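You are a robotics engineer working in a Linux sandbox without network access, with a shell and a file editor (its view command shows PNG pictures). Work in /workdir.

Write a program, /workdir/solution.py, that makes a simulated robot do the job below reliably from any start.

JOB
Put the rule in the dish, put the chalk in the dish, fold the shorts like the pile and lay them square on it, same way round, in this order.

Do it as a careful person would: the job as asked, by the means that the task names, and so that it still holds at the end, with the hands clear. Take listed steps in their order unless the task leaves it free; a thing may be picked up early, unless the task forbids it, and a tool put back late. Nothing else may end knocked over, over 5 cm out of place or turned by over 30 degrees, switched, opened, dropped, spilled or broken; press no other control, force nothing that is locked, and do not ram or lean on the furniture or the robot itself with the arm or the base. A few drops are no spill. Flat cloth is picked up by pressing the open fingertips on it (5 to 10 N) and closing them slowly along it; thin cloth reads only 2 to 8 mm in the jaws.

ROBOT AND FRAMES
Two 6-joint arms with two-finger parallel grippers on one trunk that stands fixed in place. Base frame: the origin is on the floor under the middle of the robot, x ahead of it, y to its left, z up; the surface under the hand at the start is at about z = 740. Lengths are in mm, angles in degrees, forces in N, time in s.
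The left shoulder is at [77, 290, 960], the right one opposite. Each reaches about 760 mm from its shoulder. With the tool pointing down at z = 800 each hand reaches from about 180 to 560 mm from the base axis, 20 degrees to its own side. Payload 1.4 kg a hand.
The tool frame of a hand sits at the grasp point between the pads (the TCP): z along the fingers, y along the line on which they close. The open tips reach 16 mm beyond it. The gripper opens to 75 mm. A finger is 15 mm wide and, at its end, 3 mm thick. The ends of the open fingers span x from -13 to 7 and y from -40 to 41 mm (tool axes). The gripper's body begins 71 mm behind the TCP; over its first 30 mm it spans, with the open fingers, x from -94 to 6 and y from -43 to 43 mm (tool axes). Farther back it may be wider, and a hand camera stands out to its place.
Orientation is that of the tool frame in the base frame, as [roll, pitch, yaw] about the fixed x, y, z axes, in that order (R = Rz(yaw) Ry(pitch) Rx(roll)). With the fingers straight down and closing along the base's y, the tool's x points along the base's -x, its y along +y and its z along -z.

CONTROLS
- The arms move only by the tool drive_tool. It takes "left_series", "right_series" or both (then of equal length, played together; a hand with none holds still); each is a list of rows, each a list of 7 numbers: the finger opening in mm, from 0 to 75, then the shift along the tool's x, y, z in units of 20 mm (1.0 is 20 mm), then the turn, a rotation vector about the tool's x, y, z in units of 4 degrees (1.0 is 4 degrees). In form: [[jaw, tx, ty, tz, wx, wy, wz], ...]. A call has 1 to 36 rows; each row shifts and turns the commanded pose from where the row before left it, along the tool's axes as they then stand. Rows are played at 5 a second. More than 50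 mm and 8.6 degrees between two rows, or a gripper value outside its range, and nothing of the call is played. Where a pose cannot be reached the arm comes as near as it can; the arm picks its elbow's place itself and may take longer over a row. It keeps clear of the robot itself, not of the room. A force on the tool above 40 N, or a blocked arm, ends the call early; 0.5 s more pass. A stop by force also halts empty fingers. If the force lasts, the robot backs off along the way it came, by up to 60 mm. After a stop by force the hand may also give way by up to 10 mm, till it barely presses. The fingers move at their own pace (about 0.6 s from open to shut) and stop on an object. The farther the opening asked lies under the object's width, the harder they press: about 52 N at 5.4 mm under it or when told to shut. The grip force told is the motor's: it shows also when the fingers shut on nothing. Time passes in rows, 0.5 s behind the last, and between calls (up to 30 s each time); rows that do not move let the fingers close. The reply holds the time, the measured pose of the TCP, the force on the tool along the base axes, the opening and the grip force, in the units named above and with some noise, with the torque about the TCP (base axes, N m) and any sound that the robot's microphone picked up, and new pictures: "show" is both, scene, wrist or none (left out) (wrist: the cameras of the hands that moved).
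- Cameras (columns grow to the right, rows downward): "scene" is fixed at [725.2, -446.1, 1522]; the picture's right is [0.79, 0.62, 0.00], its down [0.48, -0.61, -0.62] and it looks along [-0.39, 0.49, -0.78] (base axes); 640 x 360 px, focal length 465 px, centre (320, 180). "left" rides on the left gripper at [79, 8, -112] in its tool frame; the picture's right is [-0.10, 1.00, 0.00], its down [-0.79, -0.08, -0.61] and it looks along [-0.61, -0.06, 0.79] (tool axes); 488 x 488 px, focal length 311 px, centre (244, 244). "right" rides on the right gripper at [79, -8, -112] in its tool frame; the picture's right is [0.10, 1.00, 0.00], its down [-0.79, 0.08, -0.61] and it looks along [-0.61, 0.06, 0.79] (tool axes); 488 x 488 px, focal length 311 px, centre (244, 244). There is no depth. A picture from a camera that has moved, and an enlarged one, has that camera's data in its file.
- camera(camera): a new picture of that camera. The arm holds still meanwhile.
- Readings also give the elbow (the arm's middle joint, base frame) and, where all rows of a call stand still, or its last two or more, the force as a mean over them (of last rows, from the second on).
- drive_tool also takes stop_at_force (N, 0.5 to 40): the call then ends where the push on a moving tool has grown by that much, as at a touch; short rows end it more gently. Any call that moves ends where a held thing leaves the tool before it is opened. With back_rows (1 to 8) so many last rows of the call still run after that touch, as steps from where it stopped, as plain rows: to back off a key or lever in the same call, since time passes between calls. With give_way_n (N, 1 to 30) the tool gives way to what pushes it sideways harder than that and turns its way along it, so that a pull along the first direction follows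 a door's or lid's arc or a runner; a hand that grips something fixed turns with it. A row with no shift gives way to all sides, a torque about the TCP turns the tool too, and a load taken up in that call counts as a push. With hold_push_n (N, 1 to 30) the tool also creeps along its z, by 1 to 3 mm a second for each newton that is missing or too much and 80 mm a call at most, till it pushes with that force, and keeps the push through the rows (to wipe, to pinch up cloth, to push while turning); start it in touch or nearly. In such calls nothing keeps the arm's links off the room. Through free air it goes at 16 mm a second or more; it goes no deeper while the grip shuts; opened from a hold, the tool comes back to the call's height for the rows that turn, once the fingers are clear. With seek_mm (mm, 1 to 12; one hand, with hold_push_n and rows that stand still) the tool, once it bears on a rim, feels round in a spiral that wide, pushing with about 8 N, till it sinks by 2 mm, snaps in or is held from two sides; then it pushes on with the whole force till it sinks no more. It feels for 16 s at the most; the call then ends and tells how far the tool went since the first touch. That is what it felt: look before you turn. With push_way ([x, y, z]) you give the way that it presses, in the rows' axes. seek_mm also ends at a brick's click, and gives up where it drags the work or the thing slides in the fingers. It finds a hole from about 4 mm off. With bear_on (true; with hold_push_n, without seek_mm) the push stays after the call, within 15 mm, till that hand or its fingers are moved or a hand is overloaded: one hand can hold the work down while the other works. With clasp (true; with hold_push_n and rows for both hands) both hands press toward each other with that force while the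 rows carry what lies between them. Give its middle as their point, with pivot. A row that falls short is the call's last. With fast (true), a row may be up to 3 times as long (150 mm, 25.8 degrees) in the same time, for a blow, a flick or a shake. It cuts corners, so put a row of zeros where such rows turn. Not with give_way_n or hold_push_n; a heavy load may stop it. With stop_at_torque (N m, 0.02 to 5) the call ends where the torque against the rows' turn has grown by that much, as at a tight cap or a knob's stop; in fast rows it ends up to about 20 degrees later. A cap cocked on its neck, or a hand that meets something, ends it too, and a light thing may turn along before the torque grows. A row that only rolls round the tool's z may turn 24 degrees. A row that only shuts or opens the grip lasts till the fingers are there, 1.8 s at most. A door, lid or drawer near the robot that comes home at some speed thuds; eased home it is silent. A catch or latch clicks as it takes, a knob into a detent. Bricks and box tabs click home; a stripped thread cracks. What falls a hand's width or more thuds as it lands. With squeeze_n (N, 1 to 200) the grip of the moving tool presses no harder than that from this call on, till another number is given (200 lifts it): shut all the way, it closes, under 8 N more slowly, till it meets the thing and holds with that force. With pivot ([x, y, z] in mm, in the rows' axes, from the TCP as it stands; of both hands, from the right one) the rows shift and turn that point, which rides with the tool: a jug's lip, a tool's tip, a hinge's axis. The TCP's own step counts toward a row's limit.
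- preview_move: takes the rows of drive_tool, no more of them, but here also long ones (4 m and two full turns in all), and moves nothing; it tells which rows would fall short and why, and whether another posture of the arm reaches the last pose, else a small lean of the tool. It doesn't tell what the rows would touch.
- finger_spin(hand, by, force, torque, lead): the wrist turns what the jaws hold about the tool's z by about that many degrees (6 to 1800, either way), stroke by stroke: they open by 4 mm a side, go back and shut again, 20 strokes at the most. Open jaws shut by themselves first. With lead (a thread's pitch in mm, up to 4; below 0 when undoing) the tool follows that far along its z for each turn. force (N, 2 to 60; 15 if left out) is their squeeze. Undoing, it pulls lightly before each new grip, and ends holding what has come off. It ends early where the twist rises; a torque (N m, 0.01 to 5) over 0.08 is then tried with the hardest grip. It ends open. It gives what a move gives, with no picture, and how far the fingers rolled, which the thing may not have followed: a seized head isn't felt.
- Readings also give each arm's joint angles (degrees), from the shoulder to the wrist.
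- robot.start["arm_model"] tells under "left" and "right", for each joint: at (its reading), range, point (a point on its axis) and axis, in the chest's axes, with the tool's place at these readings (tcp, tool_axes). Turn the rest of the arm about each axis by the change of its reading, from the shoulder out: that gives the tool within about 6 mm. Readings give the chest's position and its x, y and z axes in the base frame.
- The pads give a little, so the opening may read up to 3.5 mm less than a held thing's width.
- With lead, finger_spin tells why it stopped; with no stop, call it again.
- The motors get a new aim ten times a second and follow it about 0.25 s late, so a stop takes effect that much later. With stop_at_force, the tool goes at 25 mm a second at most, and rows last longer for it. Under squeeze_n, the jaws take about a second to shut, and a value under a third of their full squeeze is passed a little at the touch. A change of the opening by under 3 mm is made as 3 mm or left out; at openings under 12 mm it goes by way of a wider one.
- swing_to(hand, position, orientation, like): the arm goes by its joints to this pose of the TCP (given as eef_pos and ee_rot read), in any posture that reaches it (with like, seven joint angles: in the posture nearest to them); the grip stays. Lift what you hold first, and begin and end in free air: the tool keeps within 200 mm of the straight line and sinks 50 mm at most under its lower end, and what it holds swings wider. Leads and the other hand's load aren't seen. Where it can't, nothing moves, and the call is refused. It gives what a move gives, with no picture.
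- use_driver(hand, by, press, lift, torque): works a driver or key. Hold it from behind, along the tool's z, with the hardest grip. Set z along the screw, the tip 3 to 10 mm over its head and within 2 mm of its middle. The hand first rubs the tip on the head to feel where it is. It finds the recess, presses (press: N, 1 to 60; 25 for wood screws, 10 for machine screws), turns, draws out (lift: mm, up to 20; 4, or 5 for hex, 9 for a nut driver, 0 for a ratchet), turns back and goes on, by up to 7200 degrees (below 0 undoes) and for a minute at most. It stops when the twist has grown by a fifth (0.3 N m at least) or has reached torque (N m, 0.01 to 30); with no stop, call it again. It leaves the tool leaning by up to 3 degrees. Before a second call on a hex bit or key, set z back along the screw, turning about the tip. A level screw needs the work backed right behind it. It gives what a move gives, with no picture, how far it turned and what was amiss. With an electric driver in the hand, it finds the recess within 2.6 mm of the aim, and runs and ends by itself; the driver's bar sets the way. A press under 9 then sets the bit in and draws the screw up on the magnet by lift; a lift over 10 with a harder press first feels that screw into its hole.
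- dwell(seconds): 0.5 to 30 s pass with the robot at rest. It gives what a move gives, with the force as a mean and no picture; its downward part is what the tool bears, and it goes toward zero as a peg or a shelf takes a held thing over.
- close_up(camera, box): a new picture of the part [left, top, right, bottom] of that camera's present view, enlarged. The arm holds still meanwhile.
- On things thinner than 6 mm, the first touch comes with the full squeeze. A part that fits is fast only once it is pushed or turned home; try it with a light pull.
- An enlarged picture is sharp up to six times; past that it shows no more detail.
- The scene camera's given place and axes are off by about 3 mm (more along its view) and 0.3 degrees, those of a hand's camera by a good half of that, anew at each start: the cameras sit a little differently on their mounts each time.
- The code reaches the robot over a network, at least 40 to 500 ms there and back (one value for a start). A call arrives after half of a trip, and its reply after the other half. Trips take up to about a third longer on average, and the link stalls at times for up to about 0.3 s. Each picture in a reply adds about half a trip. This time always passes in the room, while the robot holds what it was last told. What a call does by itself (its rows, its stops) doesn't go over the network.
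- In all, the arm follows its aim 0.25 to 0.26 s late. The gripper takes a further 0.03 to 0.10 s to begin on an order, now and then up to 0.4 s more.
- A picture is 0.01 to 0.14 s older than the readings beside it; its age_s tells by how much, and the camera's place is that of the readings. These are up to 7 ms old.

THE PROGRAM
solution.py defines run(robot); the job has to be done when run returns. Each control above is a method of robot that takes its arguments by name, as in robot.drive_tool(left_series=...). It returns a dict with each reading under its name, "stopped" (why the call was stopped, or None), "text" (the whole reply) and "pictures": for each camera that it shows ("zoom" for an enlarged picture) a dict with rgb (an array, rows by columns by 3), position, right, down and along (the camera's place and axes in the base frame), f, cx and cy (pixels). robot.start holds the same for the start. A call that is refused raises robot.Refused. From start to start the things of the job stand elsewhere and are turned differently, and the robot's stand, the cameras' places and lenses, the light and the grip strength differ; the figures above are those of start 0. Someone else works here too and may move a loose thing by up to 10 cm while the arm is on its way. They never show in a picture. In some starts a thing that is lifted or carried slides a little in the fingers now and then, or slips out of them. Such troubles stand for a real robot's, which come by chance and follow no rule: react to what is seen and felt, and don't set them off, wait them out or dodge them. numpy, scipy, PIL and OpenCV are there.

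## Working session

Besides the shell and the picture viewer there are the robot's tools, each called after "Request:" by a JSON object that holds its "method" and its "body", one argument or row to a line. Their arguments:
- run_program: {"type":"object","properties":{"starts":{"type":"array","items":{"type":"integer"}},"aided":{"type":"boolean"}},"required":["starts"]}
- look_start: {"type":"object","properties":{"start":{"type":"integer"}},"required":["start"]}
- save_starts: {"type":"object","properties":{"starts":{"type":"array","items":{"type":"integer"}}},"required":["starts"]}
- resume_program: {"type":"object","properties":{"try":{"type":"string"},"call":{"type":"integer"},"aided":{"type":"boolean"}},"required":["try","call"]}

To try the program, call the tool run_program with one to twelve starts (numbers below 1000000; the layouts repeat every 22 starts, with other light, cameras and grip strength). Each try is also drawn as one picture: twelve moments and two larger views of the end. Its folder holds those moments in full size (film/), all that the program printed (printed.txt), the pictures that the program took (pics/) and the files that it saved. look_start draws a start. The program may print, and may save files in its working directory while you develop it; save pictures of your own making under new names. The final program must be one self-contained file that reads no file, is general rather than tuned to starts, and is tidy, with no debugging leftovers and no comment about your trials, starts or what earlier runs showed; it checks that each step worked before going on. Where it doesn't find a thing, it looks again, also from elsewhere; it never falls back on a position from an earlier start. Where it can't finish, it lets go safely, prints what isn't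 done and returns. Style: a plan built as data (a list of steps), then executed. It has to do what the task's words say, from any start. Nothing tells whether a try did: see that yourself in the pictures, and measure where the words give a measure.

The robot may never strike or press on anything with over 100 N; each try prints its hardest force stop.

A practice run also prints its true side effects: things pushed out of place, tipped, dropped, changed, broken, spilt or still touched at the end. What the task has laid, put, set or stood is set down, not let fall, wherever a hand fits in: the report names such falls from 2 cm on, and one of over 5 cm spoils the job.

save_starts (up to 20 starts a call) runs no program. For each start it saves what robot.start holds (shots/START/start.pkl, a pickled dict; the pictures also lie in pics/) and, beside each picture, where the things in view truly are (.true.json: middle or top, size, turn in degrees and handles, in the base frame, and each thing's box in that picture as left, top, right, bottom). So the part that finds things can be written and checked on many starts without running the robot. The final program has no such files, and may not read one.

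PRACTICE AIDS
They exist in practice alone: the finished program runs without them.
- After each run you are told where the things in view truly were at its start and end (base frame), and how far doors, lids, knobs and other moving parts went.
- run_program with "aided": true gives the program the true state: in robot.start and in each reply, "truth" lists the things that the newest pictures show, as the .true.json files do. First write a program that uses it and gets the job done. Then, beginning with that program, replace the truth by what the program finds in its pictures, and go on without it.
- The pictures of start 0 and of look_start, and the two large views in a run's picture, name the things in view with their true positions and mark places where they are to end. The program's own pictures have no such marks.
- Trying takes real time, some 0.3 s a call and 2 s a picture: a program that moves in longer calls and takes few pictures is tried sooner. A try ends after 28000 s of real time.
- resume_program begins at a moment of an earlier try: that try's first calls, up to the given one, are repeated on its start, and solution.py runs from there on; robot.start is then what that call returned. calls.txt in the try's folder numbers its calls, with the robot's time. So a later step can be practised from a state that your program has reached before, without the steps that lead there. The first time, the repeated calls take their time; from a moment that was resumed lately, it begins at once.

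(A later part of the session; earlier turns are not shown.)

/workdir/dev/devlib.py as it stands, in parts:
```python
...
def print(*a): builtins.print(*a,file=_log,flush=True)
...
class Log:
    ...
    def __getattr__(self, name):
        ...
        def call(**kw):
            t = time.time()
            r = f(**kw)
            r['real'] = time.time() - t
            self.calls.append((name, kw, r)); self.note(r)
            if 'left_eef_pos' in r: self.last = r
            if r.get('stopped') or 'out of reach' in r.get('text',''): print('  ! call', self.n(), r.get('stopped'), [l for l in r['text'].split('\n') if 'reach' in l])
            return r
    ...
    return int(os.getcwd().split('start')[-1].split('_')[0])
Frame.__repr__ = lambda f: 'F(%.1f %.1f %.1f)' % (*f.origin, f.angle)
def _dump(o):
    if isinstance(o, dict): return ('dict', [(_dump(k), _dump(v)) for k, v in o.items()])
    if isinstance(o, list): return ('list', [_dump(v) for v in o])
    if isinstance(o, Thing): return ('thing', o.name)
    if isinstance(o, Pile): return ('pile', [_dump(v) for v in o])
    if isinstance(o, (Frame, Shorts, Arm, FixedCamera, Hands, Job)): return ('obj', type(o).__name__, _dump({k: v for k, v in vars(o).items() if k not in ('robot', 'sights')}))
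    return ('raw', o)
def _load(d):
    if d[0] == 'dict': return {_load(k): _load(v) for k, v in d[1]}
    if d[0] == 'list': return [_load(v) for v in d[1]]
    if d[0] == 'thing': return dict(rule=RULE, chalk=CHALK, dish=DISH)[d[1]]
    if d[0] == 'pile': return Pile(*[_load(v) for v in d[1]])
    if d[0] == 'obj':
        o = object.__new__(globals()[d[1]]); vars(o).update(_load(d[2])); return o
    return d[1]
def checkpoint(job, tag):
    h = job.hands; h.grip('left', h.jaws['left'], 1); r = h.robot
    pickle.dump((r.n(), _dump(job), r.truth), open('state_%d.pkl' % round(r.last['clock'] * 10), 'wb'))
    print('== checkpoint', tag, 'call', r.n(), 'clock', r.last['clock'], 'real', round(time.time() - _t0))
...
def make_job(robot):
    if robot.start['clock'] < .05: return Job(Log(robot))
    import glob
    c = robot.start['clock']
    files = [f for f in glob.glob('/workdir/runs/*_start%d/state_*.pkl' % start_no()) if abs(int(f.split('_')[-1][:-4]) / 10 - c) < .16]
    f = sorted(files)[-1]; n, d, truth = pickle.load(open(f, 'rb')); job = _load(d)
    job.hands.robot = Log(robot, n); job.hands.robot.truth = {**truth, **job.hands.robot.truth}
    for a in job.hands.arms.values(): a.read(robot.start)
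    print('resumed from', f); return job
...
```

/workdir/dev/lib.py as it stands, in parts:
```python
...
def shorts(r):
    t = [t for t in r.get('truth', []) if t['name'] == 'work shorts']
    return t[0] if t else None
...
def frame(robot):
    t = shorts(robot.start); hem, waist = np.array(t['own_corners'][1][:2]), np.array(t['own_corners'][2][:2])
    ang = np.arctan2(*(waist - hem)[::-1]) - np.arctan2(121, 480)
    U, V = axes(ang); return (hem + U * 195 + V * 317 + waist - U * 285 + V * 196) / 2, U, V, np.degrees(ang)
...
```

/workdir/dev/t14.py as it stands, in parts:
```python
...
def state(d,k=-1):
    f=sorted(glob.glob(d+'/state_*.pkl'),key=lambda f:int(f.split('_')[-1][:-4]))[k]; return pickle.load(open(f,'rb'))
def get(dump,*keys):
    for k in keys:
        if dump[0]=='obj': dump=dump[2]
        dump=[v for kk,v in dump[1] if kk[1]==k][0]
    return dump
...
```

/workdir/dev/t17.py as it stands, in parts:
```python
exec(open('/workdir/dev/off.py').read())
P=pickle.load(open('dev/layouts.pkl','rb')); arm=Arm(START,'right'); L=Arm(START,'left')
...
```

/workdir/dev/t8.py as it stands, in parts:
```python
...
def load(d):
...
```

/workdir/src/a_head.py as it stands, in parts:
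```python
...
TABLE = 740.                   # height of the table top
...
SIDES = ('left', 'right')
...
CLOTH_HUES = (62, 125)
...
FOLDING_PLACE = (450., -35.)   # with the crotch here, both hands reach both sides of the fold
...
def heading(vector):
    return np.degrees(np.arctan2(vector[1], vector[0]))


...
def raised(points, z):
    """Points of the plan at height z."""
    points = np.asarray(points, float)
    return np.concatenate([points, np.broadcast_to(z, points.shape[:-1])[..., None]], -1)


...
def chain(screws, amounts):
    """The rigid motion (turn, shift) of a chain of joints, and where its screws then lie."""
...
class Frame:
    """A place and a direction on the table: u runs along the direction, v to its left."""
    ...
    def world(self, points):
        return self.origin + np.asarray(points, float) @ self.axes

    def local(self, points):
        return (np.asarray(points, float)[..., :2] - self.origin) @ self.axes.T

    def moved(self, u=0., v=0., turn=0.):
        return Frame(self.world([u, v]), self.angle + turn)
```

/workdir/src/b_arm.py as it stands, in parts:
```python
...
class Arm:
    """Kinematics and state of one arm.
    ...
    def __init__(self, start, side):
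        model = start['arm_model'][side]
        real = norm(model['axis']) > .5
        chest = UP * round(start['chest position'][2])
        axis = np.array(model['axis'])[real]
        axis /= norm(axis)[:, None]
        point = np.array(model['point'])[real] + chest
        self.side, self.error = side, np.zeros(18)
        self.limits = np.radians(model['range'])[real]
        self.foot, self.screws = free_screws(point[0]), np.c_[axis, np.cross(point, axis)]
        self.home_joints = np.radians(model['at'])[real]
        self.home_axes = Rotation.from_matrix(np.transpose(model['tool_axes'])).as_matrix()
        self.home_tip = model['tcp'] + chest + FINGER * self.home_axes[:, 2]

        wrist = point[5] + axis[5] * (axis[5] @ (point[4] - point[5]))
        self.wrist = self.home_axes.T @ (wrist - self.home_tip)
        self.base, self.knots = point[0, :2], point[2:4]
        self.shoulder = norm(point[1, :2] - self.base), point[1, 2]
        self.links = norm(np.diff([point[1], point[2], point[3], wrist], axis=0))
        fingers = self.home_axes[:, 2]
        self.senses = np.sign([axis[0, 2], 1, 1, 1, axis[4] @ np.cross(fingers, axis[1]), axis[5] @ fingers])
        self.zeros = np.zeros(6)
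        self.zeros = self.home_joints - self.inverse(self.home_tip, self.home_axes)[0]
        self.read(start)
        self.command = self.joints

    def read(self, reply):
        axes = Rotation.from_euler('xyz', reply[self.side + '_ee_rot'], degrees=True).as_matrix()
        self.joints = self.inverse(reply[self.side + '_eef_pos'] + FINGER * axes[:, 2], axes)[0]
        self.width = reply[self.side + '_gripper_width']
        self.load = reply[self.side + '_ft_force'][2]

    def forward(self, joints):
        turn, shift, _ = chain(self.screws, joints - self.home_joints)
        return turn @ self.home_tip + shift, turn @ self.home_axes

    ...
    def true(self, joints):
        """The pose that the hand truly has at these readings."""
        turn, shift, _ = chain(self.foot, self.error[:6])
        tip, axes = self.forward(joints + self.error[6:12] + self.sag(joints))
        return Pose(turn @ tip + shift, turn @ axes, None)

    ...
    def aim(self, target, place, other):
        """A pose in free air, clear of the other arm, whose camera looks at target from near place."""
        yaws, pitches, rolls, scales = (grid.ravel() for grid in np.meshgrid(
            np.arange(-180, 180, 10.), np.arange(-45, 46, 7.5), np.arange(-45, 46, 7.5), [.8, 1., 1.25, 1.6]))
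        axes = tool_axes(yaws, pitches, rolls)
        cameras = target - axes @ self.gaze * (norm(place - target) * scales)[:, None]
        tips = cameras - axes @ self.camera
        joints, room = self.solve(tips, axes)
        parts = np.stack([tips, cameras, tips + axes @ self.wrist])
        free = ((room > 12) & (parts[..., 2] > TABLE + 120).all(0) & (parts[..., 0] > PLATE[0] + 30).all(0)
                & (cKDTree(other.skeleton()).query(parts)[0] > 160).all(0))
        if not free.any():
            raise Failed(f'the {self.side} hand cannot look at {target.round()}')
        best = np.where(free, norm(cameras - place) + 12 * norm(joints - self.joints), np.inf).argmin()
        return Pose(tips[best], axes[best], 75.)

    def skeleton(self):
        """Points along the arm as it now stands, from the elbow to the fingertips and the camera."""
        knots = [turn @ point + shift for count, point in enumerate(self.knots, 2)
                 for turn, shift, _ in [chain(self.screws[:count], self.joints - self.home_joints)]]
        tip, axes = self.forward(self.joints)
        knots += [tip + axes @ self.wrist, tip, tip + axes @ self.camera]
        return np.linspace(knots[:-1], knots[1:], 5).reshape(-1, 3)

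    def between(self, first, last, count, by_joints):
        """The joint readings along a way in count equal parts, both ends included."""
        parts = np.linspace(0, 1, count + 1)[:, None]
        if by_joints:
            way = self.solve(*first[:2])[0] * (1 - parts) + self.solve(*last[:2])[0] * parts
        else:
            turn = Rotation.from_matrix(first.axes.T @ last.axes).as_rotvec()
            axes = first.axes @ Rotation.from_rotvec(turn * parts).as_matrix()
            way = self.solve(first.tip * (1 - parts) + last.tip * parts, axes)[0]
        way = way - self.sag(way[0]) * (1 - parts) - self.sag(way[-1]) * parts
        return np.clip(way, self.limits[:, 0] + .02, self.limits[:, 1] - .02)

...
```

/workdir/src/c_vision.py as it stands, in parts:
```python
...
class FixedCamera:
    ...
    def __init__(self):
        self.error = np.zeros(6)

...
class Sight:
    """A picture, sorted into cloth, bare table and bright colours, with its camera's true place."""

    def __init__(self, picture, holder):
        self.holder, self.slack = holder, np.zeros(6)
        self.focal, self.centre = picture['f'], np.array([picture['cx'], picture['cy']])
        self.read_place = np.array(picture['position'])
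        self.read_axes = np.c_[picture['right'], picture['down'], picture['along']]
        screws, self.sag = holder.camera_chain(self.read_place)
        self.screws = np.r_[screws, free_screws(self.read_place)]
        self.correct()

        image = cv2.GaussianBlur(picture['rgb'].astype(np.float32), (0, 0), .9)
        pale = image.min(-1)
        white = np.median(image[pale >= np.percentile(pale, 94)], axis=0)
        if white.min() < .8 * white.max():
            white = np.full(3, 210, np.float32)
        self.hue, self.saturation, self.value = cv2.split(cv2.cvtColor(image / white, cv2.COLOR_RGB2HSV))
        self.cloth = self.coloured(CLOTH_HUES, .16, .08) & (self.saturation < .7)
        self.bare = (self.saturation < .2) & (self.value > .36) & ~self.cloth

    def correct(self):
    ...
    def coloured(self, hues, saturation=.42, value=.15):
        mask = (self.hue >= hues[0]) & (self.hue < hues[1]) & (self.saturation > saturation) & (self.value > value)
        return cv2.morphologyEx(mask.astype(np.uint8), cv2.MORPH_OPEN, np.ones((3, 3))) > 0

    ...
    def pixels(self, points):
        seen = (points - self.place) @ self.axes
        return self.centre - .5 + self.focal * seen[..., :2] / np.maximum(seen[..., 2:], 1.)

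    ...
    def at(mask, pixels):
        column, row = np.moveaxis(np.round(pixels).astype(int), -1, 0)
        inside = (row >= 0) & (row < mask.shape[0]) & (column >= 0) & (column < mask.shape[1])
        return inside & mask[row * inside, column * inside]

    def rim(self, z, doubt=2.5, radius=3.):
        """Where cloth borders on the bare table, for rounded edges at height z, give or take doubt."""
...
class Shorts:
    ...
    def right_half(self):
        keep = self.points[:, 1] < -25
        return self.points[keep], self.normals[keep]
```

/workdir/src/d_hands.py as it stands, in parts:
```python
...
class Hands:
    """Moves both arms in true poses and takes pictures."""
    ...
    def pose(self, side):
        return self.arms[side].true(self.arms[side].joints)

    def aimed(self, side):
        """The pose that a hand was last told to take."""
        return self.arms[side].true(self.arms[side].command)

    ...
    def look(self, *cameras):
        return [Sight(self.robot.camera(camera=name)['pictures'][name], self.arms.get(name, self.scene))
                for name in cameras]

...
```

```bash
cd /workdir && cat >> dev/devlib.py <<'E'
_look = Hands.look
def look(self, *cameras):
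    sights = _look(self, *cameras)
    for s, c, call in zip(sights, cameras, self.robot.calls[-len(cameras):]): call[2]['pictures'][c].update(true_place=s.place, true_axes=s.axes)
    return sights
Hands.look = look
_play = Hands.play
def play(self, rows, **options):
    r = _play(self, rows, **options); self.robot.calls[-1][2]['true_tips'] = {s: (self.pose(s), self.aimed(s)) and (self.pose(s).tip, self.aimed(s).tip) for s in SIDES}; return r
Hands.play = play
_track = track; _job = [None]
def track(sights, frame, *a, **k):
    r = _track(sights, frame, *a, **k); robot = _job[0].hands.robot; t = robot.truth.get('work shorts')
    print('   track', robot.n(), frame, '->', r[0], 'sd', r[1], 'z %.1f' % r[2], 'truth', t and r[0].local(np.array(t['own_corners'] + [t['neck']])).round().astype(int).tolist()); return r
_make_job = make_job
def make_job(robot):
    _job[0] = _make_job(robot); return _job[0]
E
python3 - <<'E'
exec(open('/workdir/dev/t14.py').read().split("if __name__=='__main__':\n    ims")[0])
for s in (15,3,33,46):
    d=f'runs/034_start{s}'; n,dump,truth=state(d); f=Frame(get(dump,'frame','origin')[1],get(dump,'frame','angle')[1])
    t=truth['work shorts']; print(s,f.origin,f.angle,f.local(np.array(t['own_corners']+[t['neck']])).round().tolist())
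    L=pickle.load(open(d+'/log.pkl','rb')); arms={k:Arm(L[0][2],k) for k in SIDES}
    for k in SIDES: arms[k].error[:]=get(dump,'hands','arms',k,'error')[1]
    n,dump0,truth0=state(d,0); f0=Frame(get(dump0,'frame','origin')[1],get(dump0,'frame','angle')[1])
    for c,k,F in ((55,'left',f0),(56,'left',f0),(63,'right',f0),(64,'right',f0),(75,'left',f),(75,'right',f)):
        arms[k].read(L[c][2]); p=arms[k].true(arms[k].joints); print('    ',c,k,F.local(p.tip).round(),p.tip[2].round(), arms[k].width)
    for c in (68,69,70,72,73,74,76,77,79,80,82,83,88):
        tt=[x for x in L[c][2].get('truth',[]) if x['name']=='work shorts']
        if tt and c in (70,74,77,80,83,88): print('      c',c,f.local(np.array(tt[0]['own_corners']+[tt[0]['neck']])).round().tolist())
E
```

```text
15 [443.  -20.6] -2.8772645072132543 [[-191.0, -302.0], [-206.0, -310.0], [283.0, -287.0], [273.0, -269.0], [320.0, -93.0]]
     55 left [-134.  299.] 739.0 55.9
     56 left [-135.  287.] 741.0 2.9
     63 right [207. 210.] 741.0 55.9
     64 right [218. 208.] 742.0 4.3
     75 left [-128. -261.] 757.0 2.8
     75 right [ 216. -165.] 747.0 4.0
      c 70 [[-153.0, -133.0], [-186.0, -319.0], [292.0, -199.0], [281.0, -95.0], [292.0, 0.0]]
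      c 74 [[-153.0, -187.0], [-186.0, -319.0], [292.0, -199.0], [275.0, -114.0], [292.0, 0.0]]
      c 77 [[-150.0, -231.0], [-186.0, -319.0], [290.0, -205.0], [274.0, -175.0], [292.0, -9.0]]
      c 80 [[-168.0, -300.0], [-188.0, -320.0], [292.0, -205.0], [277.0, -188.0], [291.0, -9.0]]
      c 83 [[-190.0, -303.0], [-206.0, -310.0], [284.0, -286.0], [273.0, -268.0], [320.0, -93.0]]
      c 88 [[-191.0, -302.0], [-206.0, -310.0], [283.0, -287.0], [273.0, -269.0], [320.0, -93.0]]
3 [444.2 -18.5] -3.3568212081908904 [[-175.0, -307.0], [-192.0, -309.0], [294.0, -249.0], [282.0, -233.0], [315.0, -52.0]]
     55 left [-136.  296.] 741.0 55.9
     56 left [-137.  286.] 742.0 4.4
     63 right [208. 208.] 740.0 55.9
     64 right [213. 204.] 741.0 4.6
     75 left [-129. -262.] 757.0 4.1
     75 right [ 217. -166.] 749.0 4.1
      c 70 [[-152.0, -130.0], [-181.0, -315.0], [298.0, -193.0], [287.0, -95.0], [296.0, 6.0]]
      c 74 [[-154.0, -182.0], [-181.0, -315.0], [298.0, -193.0], [284.0, -134.0], [296.0, 3.0]]
      c 77 [[-153.0, -231.0], [-180.0, -317.0], [298.0, -192.0], [284.0, -172.0], [293.0, 4.0]]
      c 80 [[-166.0, -265.0], [-181.0, -316.0], [297.0, -198.0], [284.0, -183.0], [295.0, -1.0]]
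      c 83 [[-174.0, -311.0], [-191.0, -310.0], [294.0, -249.0], [281.0, -234.0], [315.0, -52.0]]
      c 88 [[-175.0, -307.0], [-192.0, -309.0], [294.0, -249.0], [282.0, -233.0], [315.0, -52.0]]
33 [448.6 -12. ] -9.365432989337888 [[-175.0, -301.0], [-187.0, -344.0], [292.0, -271.0], [286.0, -224.0], [313.0, -74.0]]
     55 left [-134.  297.] 742.0 56.0
     56 left [-140.  293.] 741.0 2.5
     63 right [204. 211.] 738.0 55.7
     64 right [213. 212.] 738.0 3.2
     75 left [-128. -264.] 755.0 2.4
     75 right [ 221. -162.] 749.0 2.2
      c 70 [[-134.0, -129.0], [-172.0, -346.0], [299.0, -198.0], [292.0, -74.0], [287.0, -1.0]]
      c 74 [[-140.0, -176.0], [-172.0, -346.0], [299.0, -198.0], [286.0, -122.0], [287.0, -1.0]]
      c 77 [[-143.0, -218.0], [-172.0, -346.0], [299.0, -198.0], [279.0, -146.0], [287.0, -1.0]]
      c 80 [[-162.0, -270.0], [-172.0, -345.0], [299.0, -198.0], [278.0, -147.0], [287.0, -1.0]]
      c 83 [[-175.0, -302.0], [-187.0, -344.0], [292.0, -271.0], [283.0, -225.0], [313.0, -75.0]]
      c 88 [[-175.0, -301.0], [-187.0, -344.0], [292.0, -271.0], [286.0, -224.0], [313.0, -74.0]]
46 [442.  -27.9] -4.756844970836552 [[-167.0, -304.0], [-184.0, -319.0], [301.0, -281.0], [295.0, -249.0], [332.0, -86.0]]
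     55 left [-133.  297.] 741.0 56.0
     56 left [-132.  286.] 742.0 5.6
     63 right [209. 210.] 742.0 56.0
     64 right [221. 209.] 742.0 3.6
     75 left [-126. -262.] 757.0 2.8
     75 right [ 217. -158.] 746.0 3.2
      c 70 [[-143.0, -131.0], [-181.0, -318.0], [294.0, -195.0], [289.0, -71.0], [293.0, 3.0]]
      c 74 [[-149.0, -191.0], [-182.0, -318.0], [294.0, -195.0], [283.0, -110.0], [293.0, 4.0]]
      c 77 [[-142.0, -230.0], [-180.0, -321.0], [298.0, -196.0], [266.0, -134.0], [291.0, 3.0]]
      c 80 [[-156.0, -291.0], [-177.0, -322.0], [301.0, -197.0], [289.0, -165.0], [294.0, 2.0]]
      c 83 [[-166.0, -310.0], [-183.0, -317.0], [302.0, -279.0], [295.0, -248.0], [331.0, -84.0]]
      c 88 [[-167.0, -304.0], [-184.0, -319.0], [301.0, -281.0], [295.0, -249.0], [332.0, -86.0]]
```

```bash
cd /workdir && python3 - <<'E'
import pickle,cv2,numpy as np
T=[]
for s in (15,3,33,46):
    L=pickle.load(open(f'runs/034_start{s}/log.pkl','rb')); im=L[91][2]['pictures']['right']['rgb'][10:260]
    T.append(cv2.resize(im,None,fx=1.9,fy=1.9,interpolation=cv2.INTER_CUBIC))
cv2.imwrite('view/s.png',np.vstack([np.hstack(T[:2]),np.hstack(T[2:])])[...,::-1])
E
```

```text
(no output)
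```

View /workdir/view/s.png

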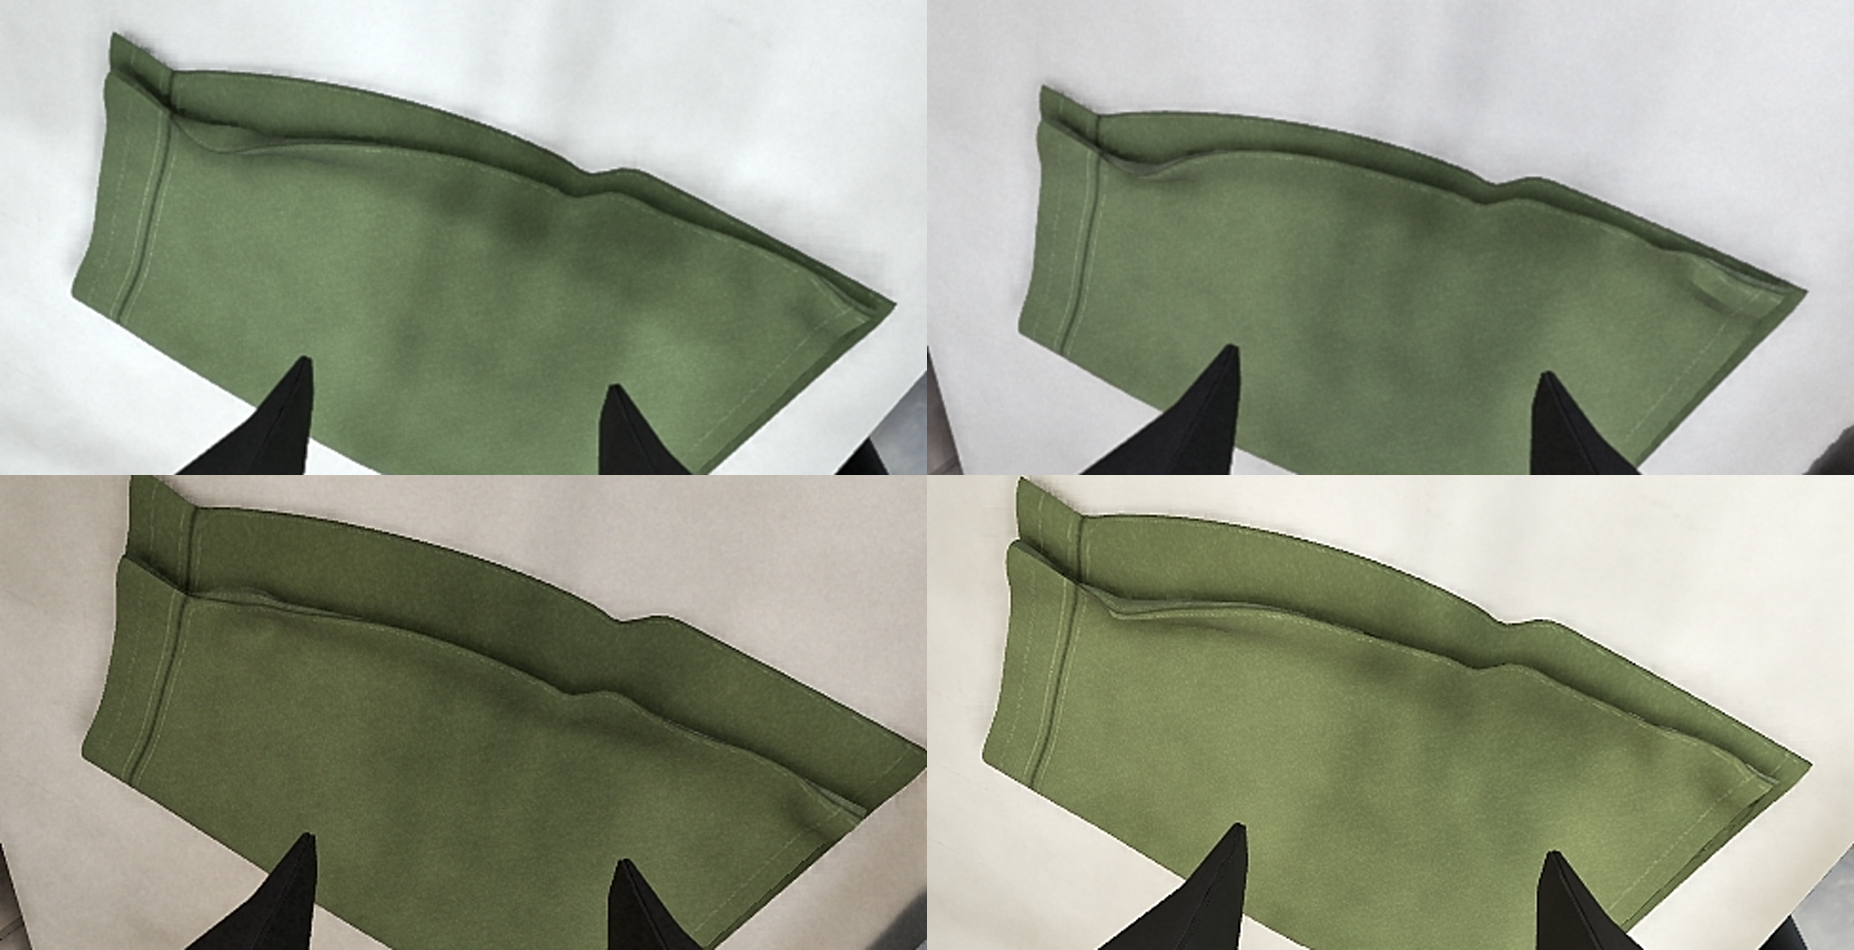

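```bash
cd /workdir && cat > dev/ol.py <<'E'
# offline helpers: rebuild the calibrated sights of a run
exec(open('/workdir/dev/off.py').read())
Frame.__repr__ = lambda f: 'F(%.1f %.1f %.1f)' % (*f.origin, f.angle)
_src=open('/workdir/dev/devlib.py').read(); exec(_src[_src.index('def _dump'):_src.index('def checkpoint')])
def states(d):
    return sorted(glob.glob(d+'/state_*.pkl'),key=lambda f:int(f.split('_')[-1][:-4]))
def loadjob(f):
    n,d,truth=pickle.load(open(f,'rb')); job=_load(d); job.n=n; job.truth=truth; return job
def sights_of(d,job):
    L=pickle.load(open(d+'/log.pkl','rb')); S={}
    for i,(n,kw,r) in enumerate(L):
        if 'left_eef_pos' in r:
            for a in job.hands.arms.values(): a.read(r)
        if n=='camera':
            c=kw['camera']; S[i]=Sight(r['pictures'][c],job.hands.arms.get(c,job.hands.scene)); S[i].rgb=r['pictures'][c]['rgb']; S[i].name=c
            S[i].truth={t['name']:t for t in r.get('truth',[])}
    return L,S
def ortho(x,frame,z,half=230,res=1.):
    g=np.stack(np.meshgrid(np.arange(half,-half,-res),np.arange(half,-half,-res),indexing='ij'),-1)
    uv=x.pixels(raised(frame.world(g),z)).astype('f4'); return cv2.remap(x.rgb,uv[...,0],uv[...,1],cv2.INTER_LINEAR)
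def dots(im,frame,P,color,half=230,res=1.,r=1):
    for u,v in frame.local(P): cv2.circle(im,(int((half-v)/res),int((half-u)/res)),r,color,-1)
def true_right_half(t):
    c=np.array(t['own_corners'])[:,:2]; a=heading(c[2]-c[1])-heading(np.array([291+188.,-196+315]))
    return Frame((c[1]+c[2])/2,a).moved(*(-np.array([291-188.,-196-315])/2))
E
cat > dev/t18.py <<'E'
exec(open('/workdir/dev/ol.py').read())
rows=[]
for s in (33,15):
    d=f'runs/034_start{s}'; job=loadjob(states(d)[0]); L,S=sights_of(d,job); row=[]
    F=true_right_half(S[74].truth['work shorts']); print(s,'true',F)
    for c in (68,69,70,72,73,74):
        x=S[c]; im=ortho(x,F.moved(30,-120),TABLE+4,300,2.); dots(im,F.moved(30,-120),F.world(job.shorts.right_half()[0][::4]),(255,0,0),300,2.,0); dots(im,F.moved(30,-120),x.rim(TABLE+4).points,(0,0,255),300,2.,0); row.append(im)
    f=Frame(FOLDING_PLACE,job.frame.angle)
    for cs in ((68,69,70),(72,73,74)):
        f,sd,z=track([S[c] for c in cs],f,[job.shorts.right_half()],TABLE+4); print(f,sd,z)
    rows.append(np.hstack(row))
cv2.imwrite('view/s.png',np.vstack(rows)[...,::-1])
E
python3 dev/t18.py
```

```text
33 true F(442.1 -31.1 -5.9)
F(445.9 -22.7 -8.5) [1.5 1.7 0.4] 744.3505874217866
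F(448.6 -12.0 -9.4) [1.6 1.6 0.4] 744.4264185499403
15 true F(443.7 -24.3 -2.7)
F(444.3 -21.2 -3.0) [1.  1.1 0.3] 744.0379924124708
F(443.0 -20.6 -2.9) [1.1 1.  0.3] 743.6060829565394
```

View /workdir/view/s.png

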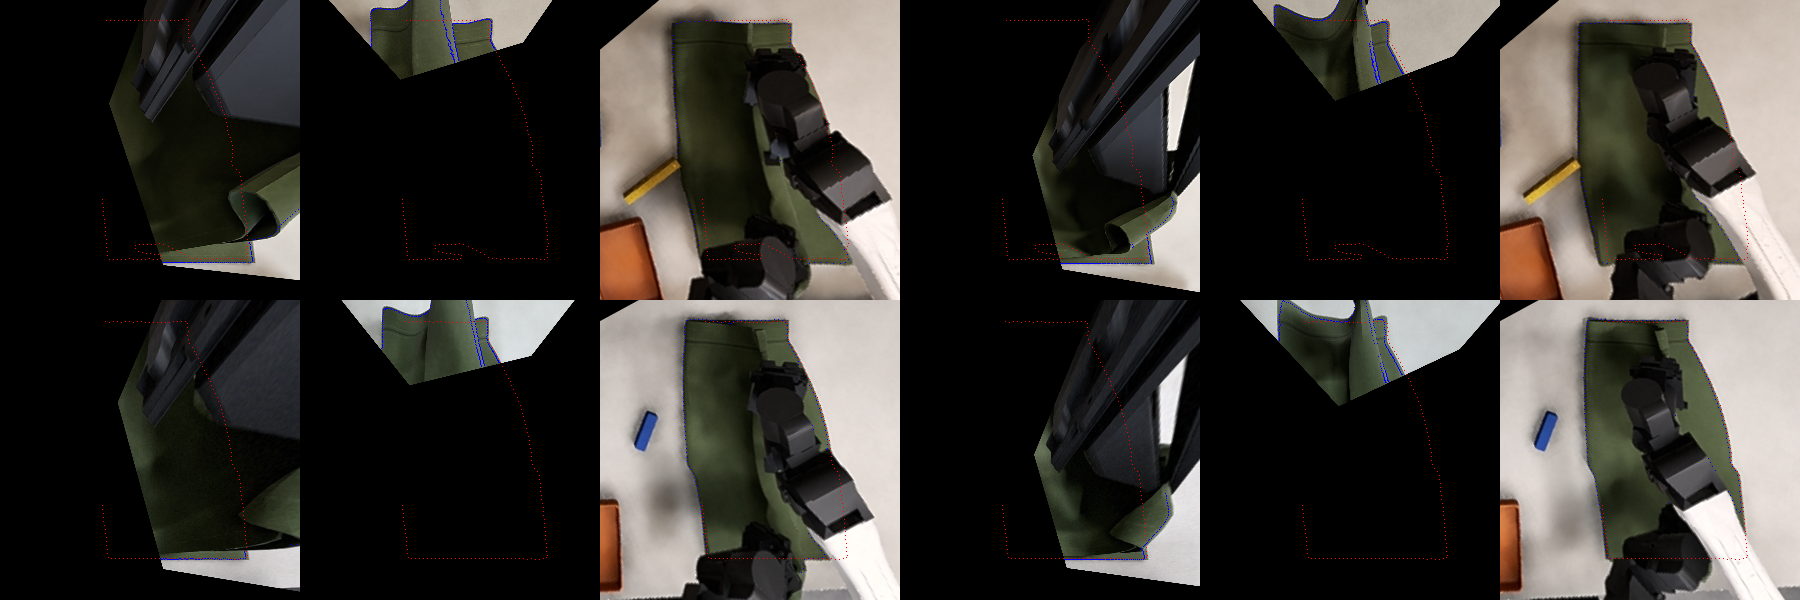

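```bash
cd /workdir && cat > dev/t19.py <<'E'
exec(open('/workdir/dev/ol.py').read())
d='runs/034_start33'; job=loadjob(states(d)[0]); L,S=sights_of(d,job)
def seg(x):
    im=x.rgb.copy(); m=im.copy(); m[x.cloth]=(0,200,0); m[x.bare]=(255,255,255); m[~x.cloth&~x.bare]=(120,0,0); return np.vstack([im,m])
P=raised(job.frame.world([[-165,-130]]),TABLE+4); ims=[seg(S[69]),seg(S[73])]
for c,x in S.items():
    if c<49 and x.at(x.bare,x.pixels(P))[0]:
        print(c,x.name,x.pixels(P),x.place)
        if x.name!='scene': ims.append(seg(x)); cv2.circle(ims[-1],tuple(x.pixels(P)[0].astype(int).tolist()),6,(255,0,0),1)
x=S[73]; print(x.hue[60,200:300:5]); print((100*x.saturation[60,200:300:5]).round()); print((100*x.value[60,200:300:5]).round())
cv2.imwrite('view/s.png',np.hstack(ims[:4])[...,::-1])
E
python3 dev/t19.py
```

```text
12 left [[ 56.2 110.3]] [229.3 148.4 878.8]
16 left [[173.7 334.7]] [566.1 211.8 923.3]
45 right [[370.5 275.9]] [ 246.2 -517.  1075.6]
[77.1 75.7 84.9 84.3 85.6 82.3 84.3 82.1 82.7 82.6 80.2 82.3 81.3 80.8 83.4 81.  82.2 80.1 77.9 69.5]
[28. 27. 13. 16. 20. 20. 22. 24. 24. 25. 26. 27. 28. 28. 29. 29. 30. 31. 30. 34.]
[46. 44. 66. 58. 54. 53. 51. 49. 49. 46. 47. 45. 45. 44. 46. 45. 42. 41. 28. 12.]
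```

View /workdir/view/s.png

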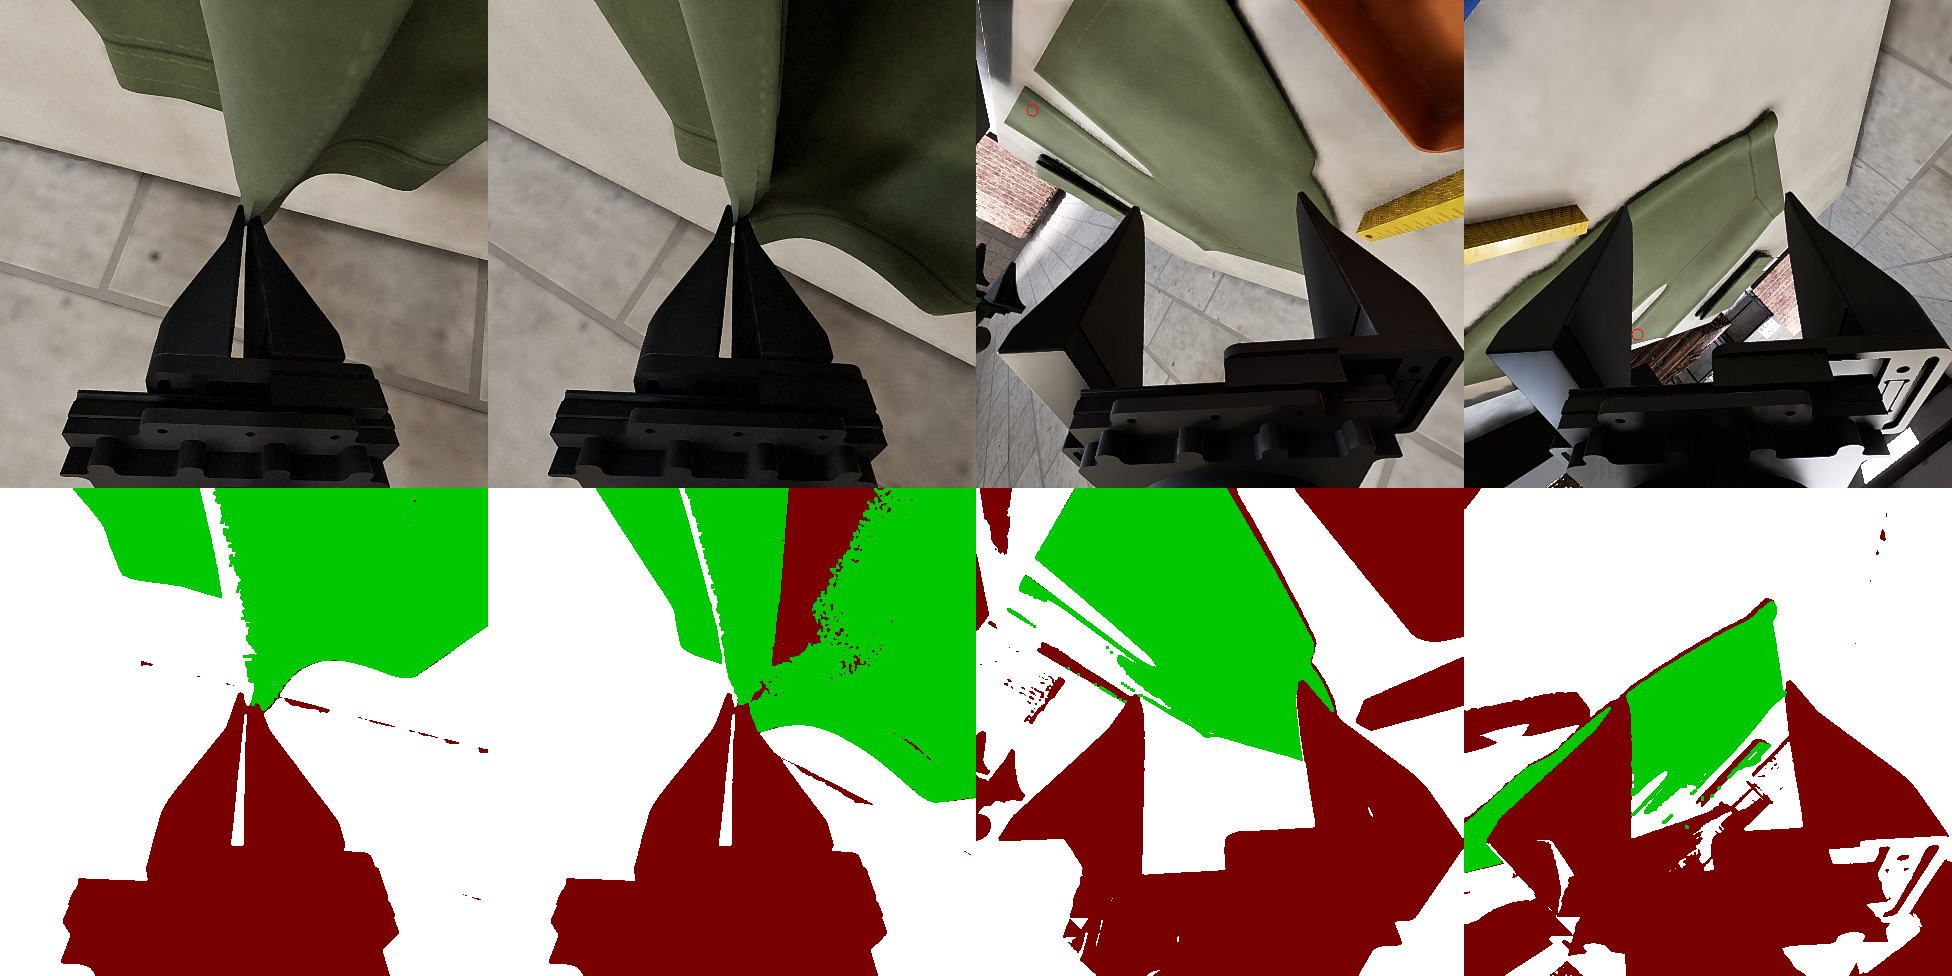

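```bash
cd /workdir && cat > dev/t19.py <<'E'
exec(open('/workdir/dev/ol.py').read())
def seg(x):
    im=x.rgb.copy(); m=im.copy(); m[x.cloth]=(0,200,0); m[x.bare]=(255,255,255); m[~x.cloth&~x.bare]=(120,0,0); return np.vstack([im,m])
d='runs/034_start33'; job=loadjob(states(d)[0]); L,S=sights_of(d,job)
ims=[seg(S[c]) for c in (45,73,12,16)]
cv2.imwrite('view/s.png',np.hstack(ims[:4])[...,::-1])
E
python3 - <<'E'
p='/workdir/src/c_vision.py'; s=open(p).read()
s=s.replace("""        self.bare = (self.saturation < .2) & (self.value > .36) & ~self.cloth
""","""        self.bare = (self.saturation < .2) & (self.value > .36) & ~self.coloured(CLOTH_HUES, .06)
""")
open(p,'w').write(s)
E
python3 dev/t19.py; python3 -c "
import pickle,numpy as np
for s in range(0,22,3):
    r=pickle.load(open(f'/workdir/shots/{s}/start.pkl','rb'))
    from scipy.spatial.transform import Rotation as R
    for k in ('left','right'):
        p=r['pictures'][k]; A=R.from_euler('xyz',r[k+'_ee_rot'],degrees=True).as_matrix()
        print(s,k,p['rgb'].shape,round(p['f']),(A.T@(np.array(p['position'])-r[k+'_eef_pos'])).round(),(A.T@p['along']).round(2))
"
```

```text
0 left (488, 488, 3) 311 [  79.    8. -112.] [-0.61 -0.06  0.79]
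0 right (488, 488, 3) 311 [  79.   -8. -113.] [-0.61  0.06  0.79]
3 left (488, 488, 3) 311 [  79.    8. -112.] [-0.61 -0.06  0.79]
3 right (488, 488, 3) 311 [  79.   -8. -112.] [-0.61  0.06  0.79]
6 left (488, 488, 3) 311 [  79.    8. -112.] [-0.61 -0.06  0.79]
6 right (488, 488, 3) 311 [  79.   -8. -112.] [-0.61  0.06  0.79]
9 left (488, 488, 3) 311 [  79.    8. -112.] [-0.61 -0.06  0.79]
9 right (488, 488, 3) 311 [  79.   -8. -113.] [-0.61  0.06  0.79]
12 left (488, 488, 3) 311 [  79.    8. -112.] [-0.61 -0.06  0.79]
12 right (488, 488, 3) 311 [  79.   -8. -113.] [-0.61  0.06  0.79]
15 left (488, 488, 3) 311 [  79.    8. -112.] [-0.61 -0.06  0.79]
15 right (488, 488, 3) 311 [  79.   -8. -112.] [-0.61  0.06  0.79]
18 left (488, 488, 3) 311 [  79.    7. -112.] [-0.61 -0.06  0.79]
18 right (488, 488, 3) 311 [  79.   -8. -113.] [-0.61  0.06  0.79]
21 left (488, 488, 3) 311 [  79.    8. -112.] [-0.61 -0.06  0.79]
21 right (488, 488, 3) 311 [  79.   -7. -113.] [-0.61  0.06  0.79]
```

View /workdir/view/s.png

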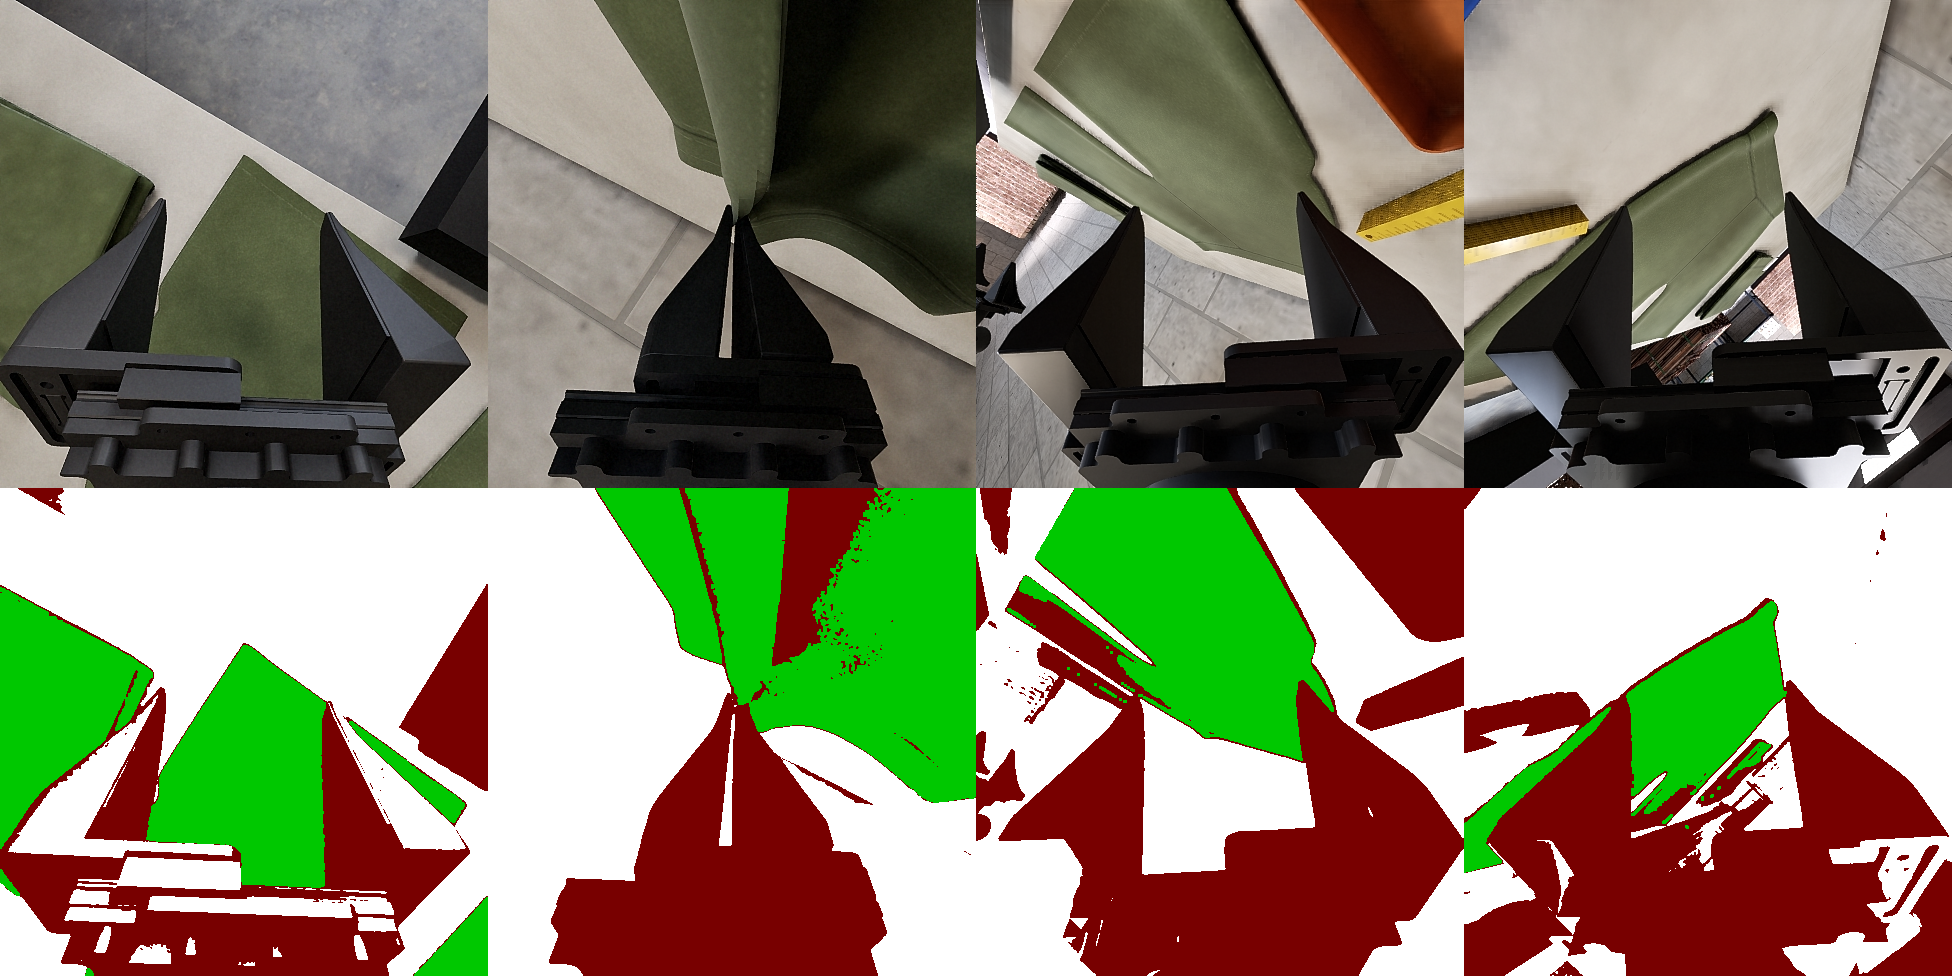

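```bash
cd /workdir && python3 - <<'E'
p='/workdir/src/b_arm.py'; s=open(p).read()
a=s.index('    def skeleton'); b=s.index('    def between')
s=s[:a]+'''    def balls(self):
        """Spheres (x, y, z, radius) that roughly cover the arm as it now stands."""
        knots = [turn @ point + shift for count, point in enumerate(self.knots, 1)
                 for turn, shift, _ in [chain(self.screws[:count], self.joints - self.home_joints)]]
        tip, axes = self.forward(self.joints)
        knots += [tip + axes @ self.wrist, tip + axes @ [-44, 0, -150]]
        limbs = raised(np.linspace(knots[:-1], knots[1:], 9).reshape(-1, 3), 48.)
        back = np.tile(np.linspace(0, 110, 16), 2)
        radii, signs = 5 + .2 * back, np.repeat([1, -1], 16)
        fingers = np.c_[-.08 * back, signs * (self.width / 2 + radii - 4), -back, radii]
        hand = np.r_[fingers, [[-12, y, -105, 30] for y in range(-45, 46, 15)]]
        return np.r_[limbs, np.c_[tip + hand[:, :3] @ axes.T, hand[:, 3]]]

'''+s[b:]
s=s.replace("point[0, :2], point[2:4]","point[0, :2], point[1:4]")
s=s.replace("cKDTree(other.skeleton()).query(parts)[0] > 160","cKDTree(other.balls()[:, :3]).query(parts)[0] > 170")
open(p,'w').write(s)
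p='/workdir/src/c_vision.py'; s=open(p).read()
s=s.replace("def __init__(self, picture, holder):","def __init__(self, picture, holder, balls):")
s=s.replace("""        self.bare = (self.saturation < .2) & (self.value > .36) & ~self.coloured(CLOTH_HUES, .06)
""","""        robot = np.zeros(pale.shape, np.uint8)
        for (right, down, depth), radius in zip((balls[:, :3] - self.read_place) @ self.read_axes, balls[:, 3]):
            if depth > radius:
                middle = self.centre + self.focal * np.array([right, down]) / depth
                cv2.circle(robot, middle.astype(int).tolist(), int(self.focal * radius / depth), 1, -1)
        self.bare = (self.saturation < .2) & (self.value > .36) & ~self.coloured(CLOTH_HUES, .06) & (robot == 0)
""")
open(p,'w').write(s)
p='/workdir/src/d_hands.py'; s=open(p).read()
s=s.replace("""        return [Sight(self.robot.camera(camera=name)['pictures'][name], self.arms.get(name, self.scene))
""","""        balls = np.vstack([arm.balls() for arm in self.arms.values()])
        return [Sight(self.robot.camera(camera=name)['pictures'][name], self.arms.get(name, self.scene), balls)
""")
open(p,'w').write(s)
p='/workdir/dev/ol.py'; s=open(p).read()
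s=s.replace("job.hands.arms.get(c,job.hands.scene));","job.hands.arms.get(c,job.hands.scene),np.vstack([a.balls() for a in job.hands.arms.values()]));")
s=s.replace("    L=pickle.load(open(d+'/log.pkl','rb')); S={}\n","    L=pickle.load(open(d+'/log.pkl','rb')); S={}\n    for k,a in job.hands.arms.items(): a.knots=Arm(START,k).knots\n")
open(p,'w').write(s)
E
cat > dev/t19.py <<'E'
exec(open('/workdir/dev/ol.py').read())
def seg(x):
    im=x.rgb.copy(); m=im.copy(); old=(x.saturation < .2) & (x.value > -1) 
    B=np.vstack([a.balls() for a in job.hands.arms.values()])
    m[x.cloth]=(0,200,0); m[x.bare]=(255,255,255); m[~x.cloth&~x.bare]=(120,0,0); return cv2.resize(((im*.6+m*.4)).astype('u1'),(int(400*im.shape[1]/im.shape[0]),400))
d='runs/034_start33'; job=loadjob(states(d)[0]); L,S=sights_of(d,job)
a=np.hstack([seg(S[c]) for c in (45,73,12,16)]); b=np.hstack([seg(S[c]) for c in (70,2)]); b=np.pad(b,((0,0),(0,a.shape[1]-b.shape[1]),(0,0)))
cv2.imwrite('view/s.png',np.vstack([a,b])[...,::-1])
E
python3 dev/t19.py; python3 dev/t18.py; python3 dev/t19.py
```

```text
33 true F(442.1 -31.1 -5.9)
F(446.0 -22.7 -8.5) [1.6 1.7 0.4] 744.3541535418124
F(448.2 -12.5 -9.3) [1.7 1.7 0.4] 744.419714612651
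15 true F(443.7 -24.3 -2.7)
F(444.4 -21.1 -3.0) [1.1 1.2 0.3] 744.0998723642459
F(443.0 -20.6 -2.9) [1.1 1.  0.3] 743.5917538891308
```

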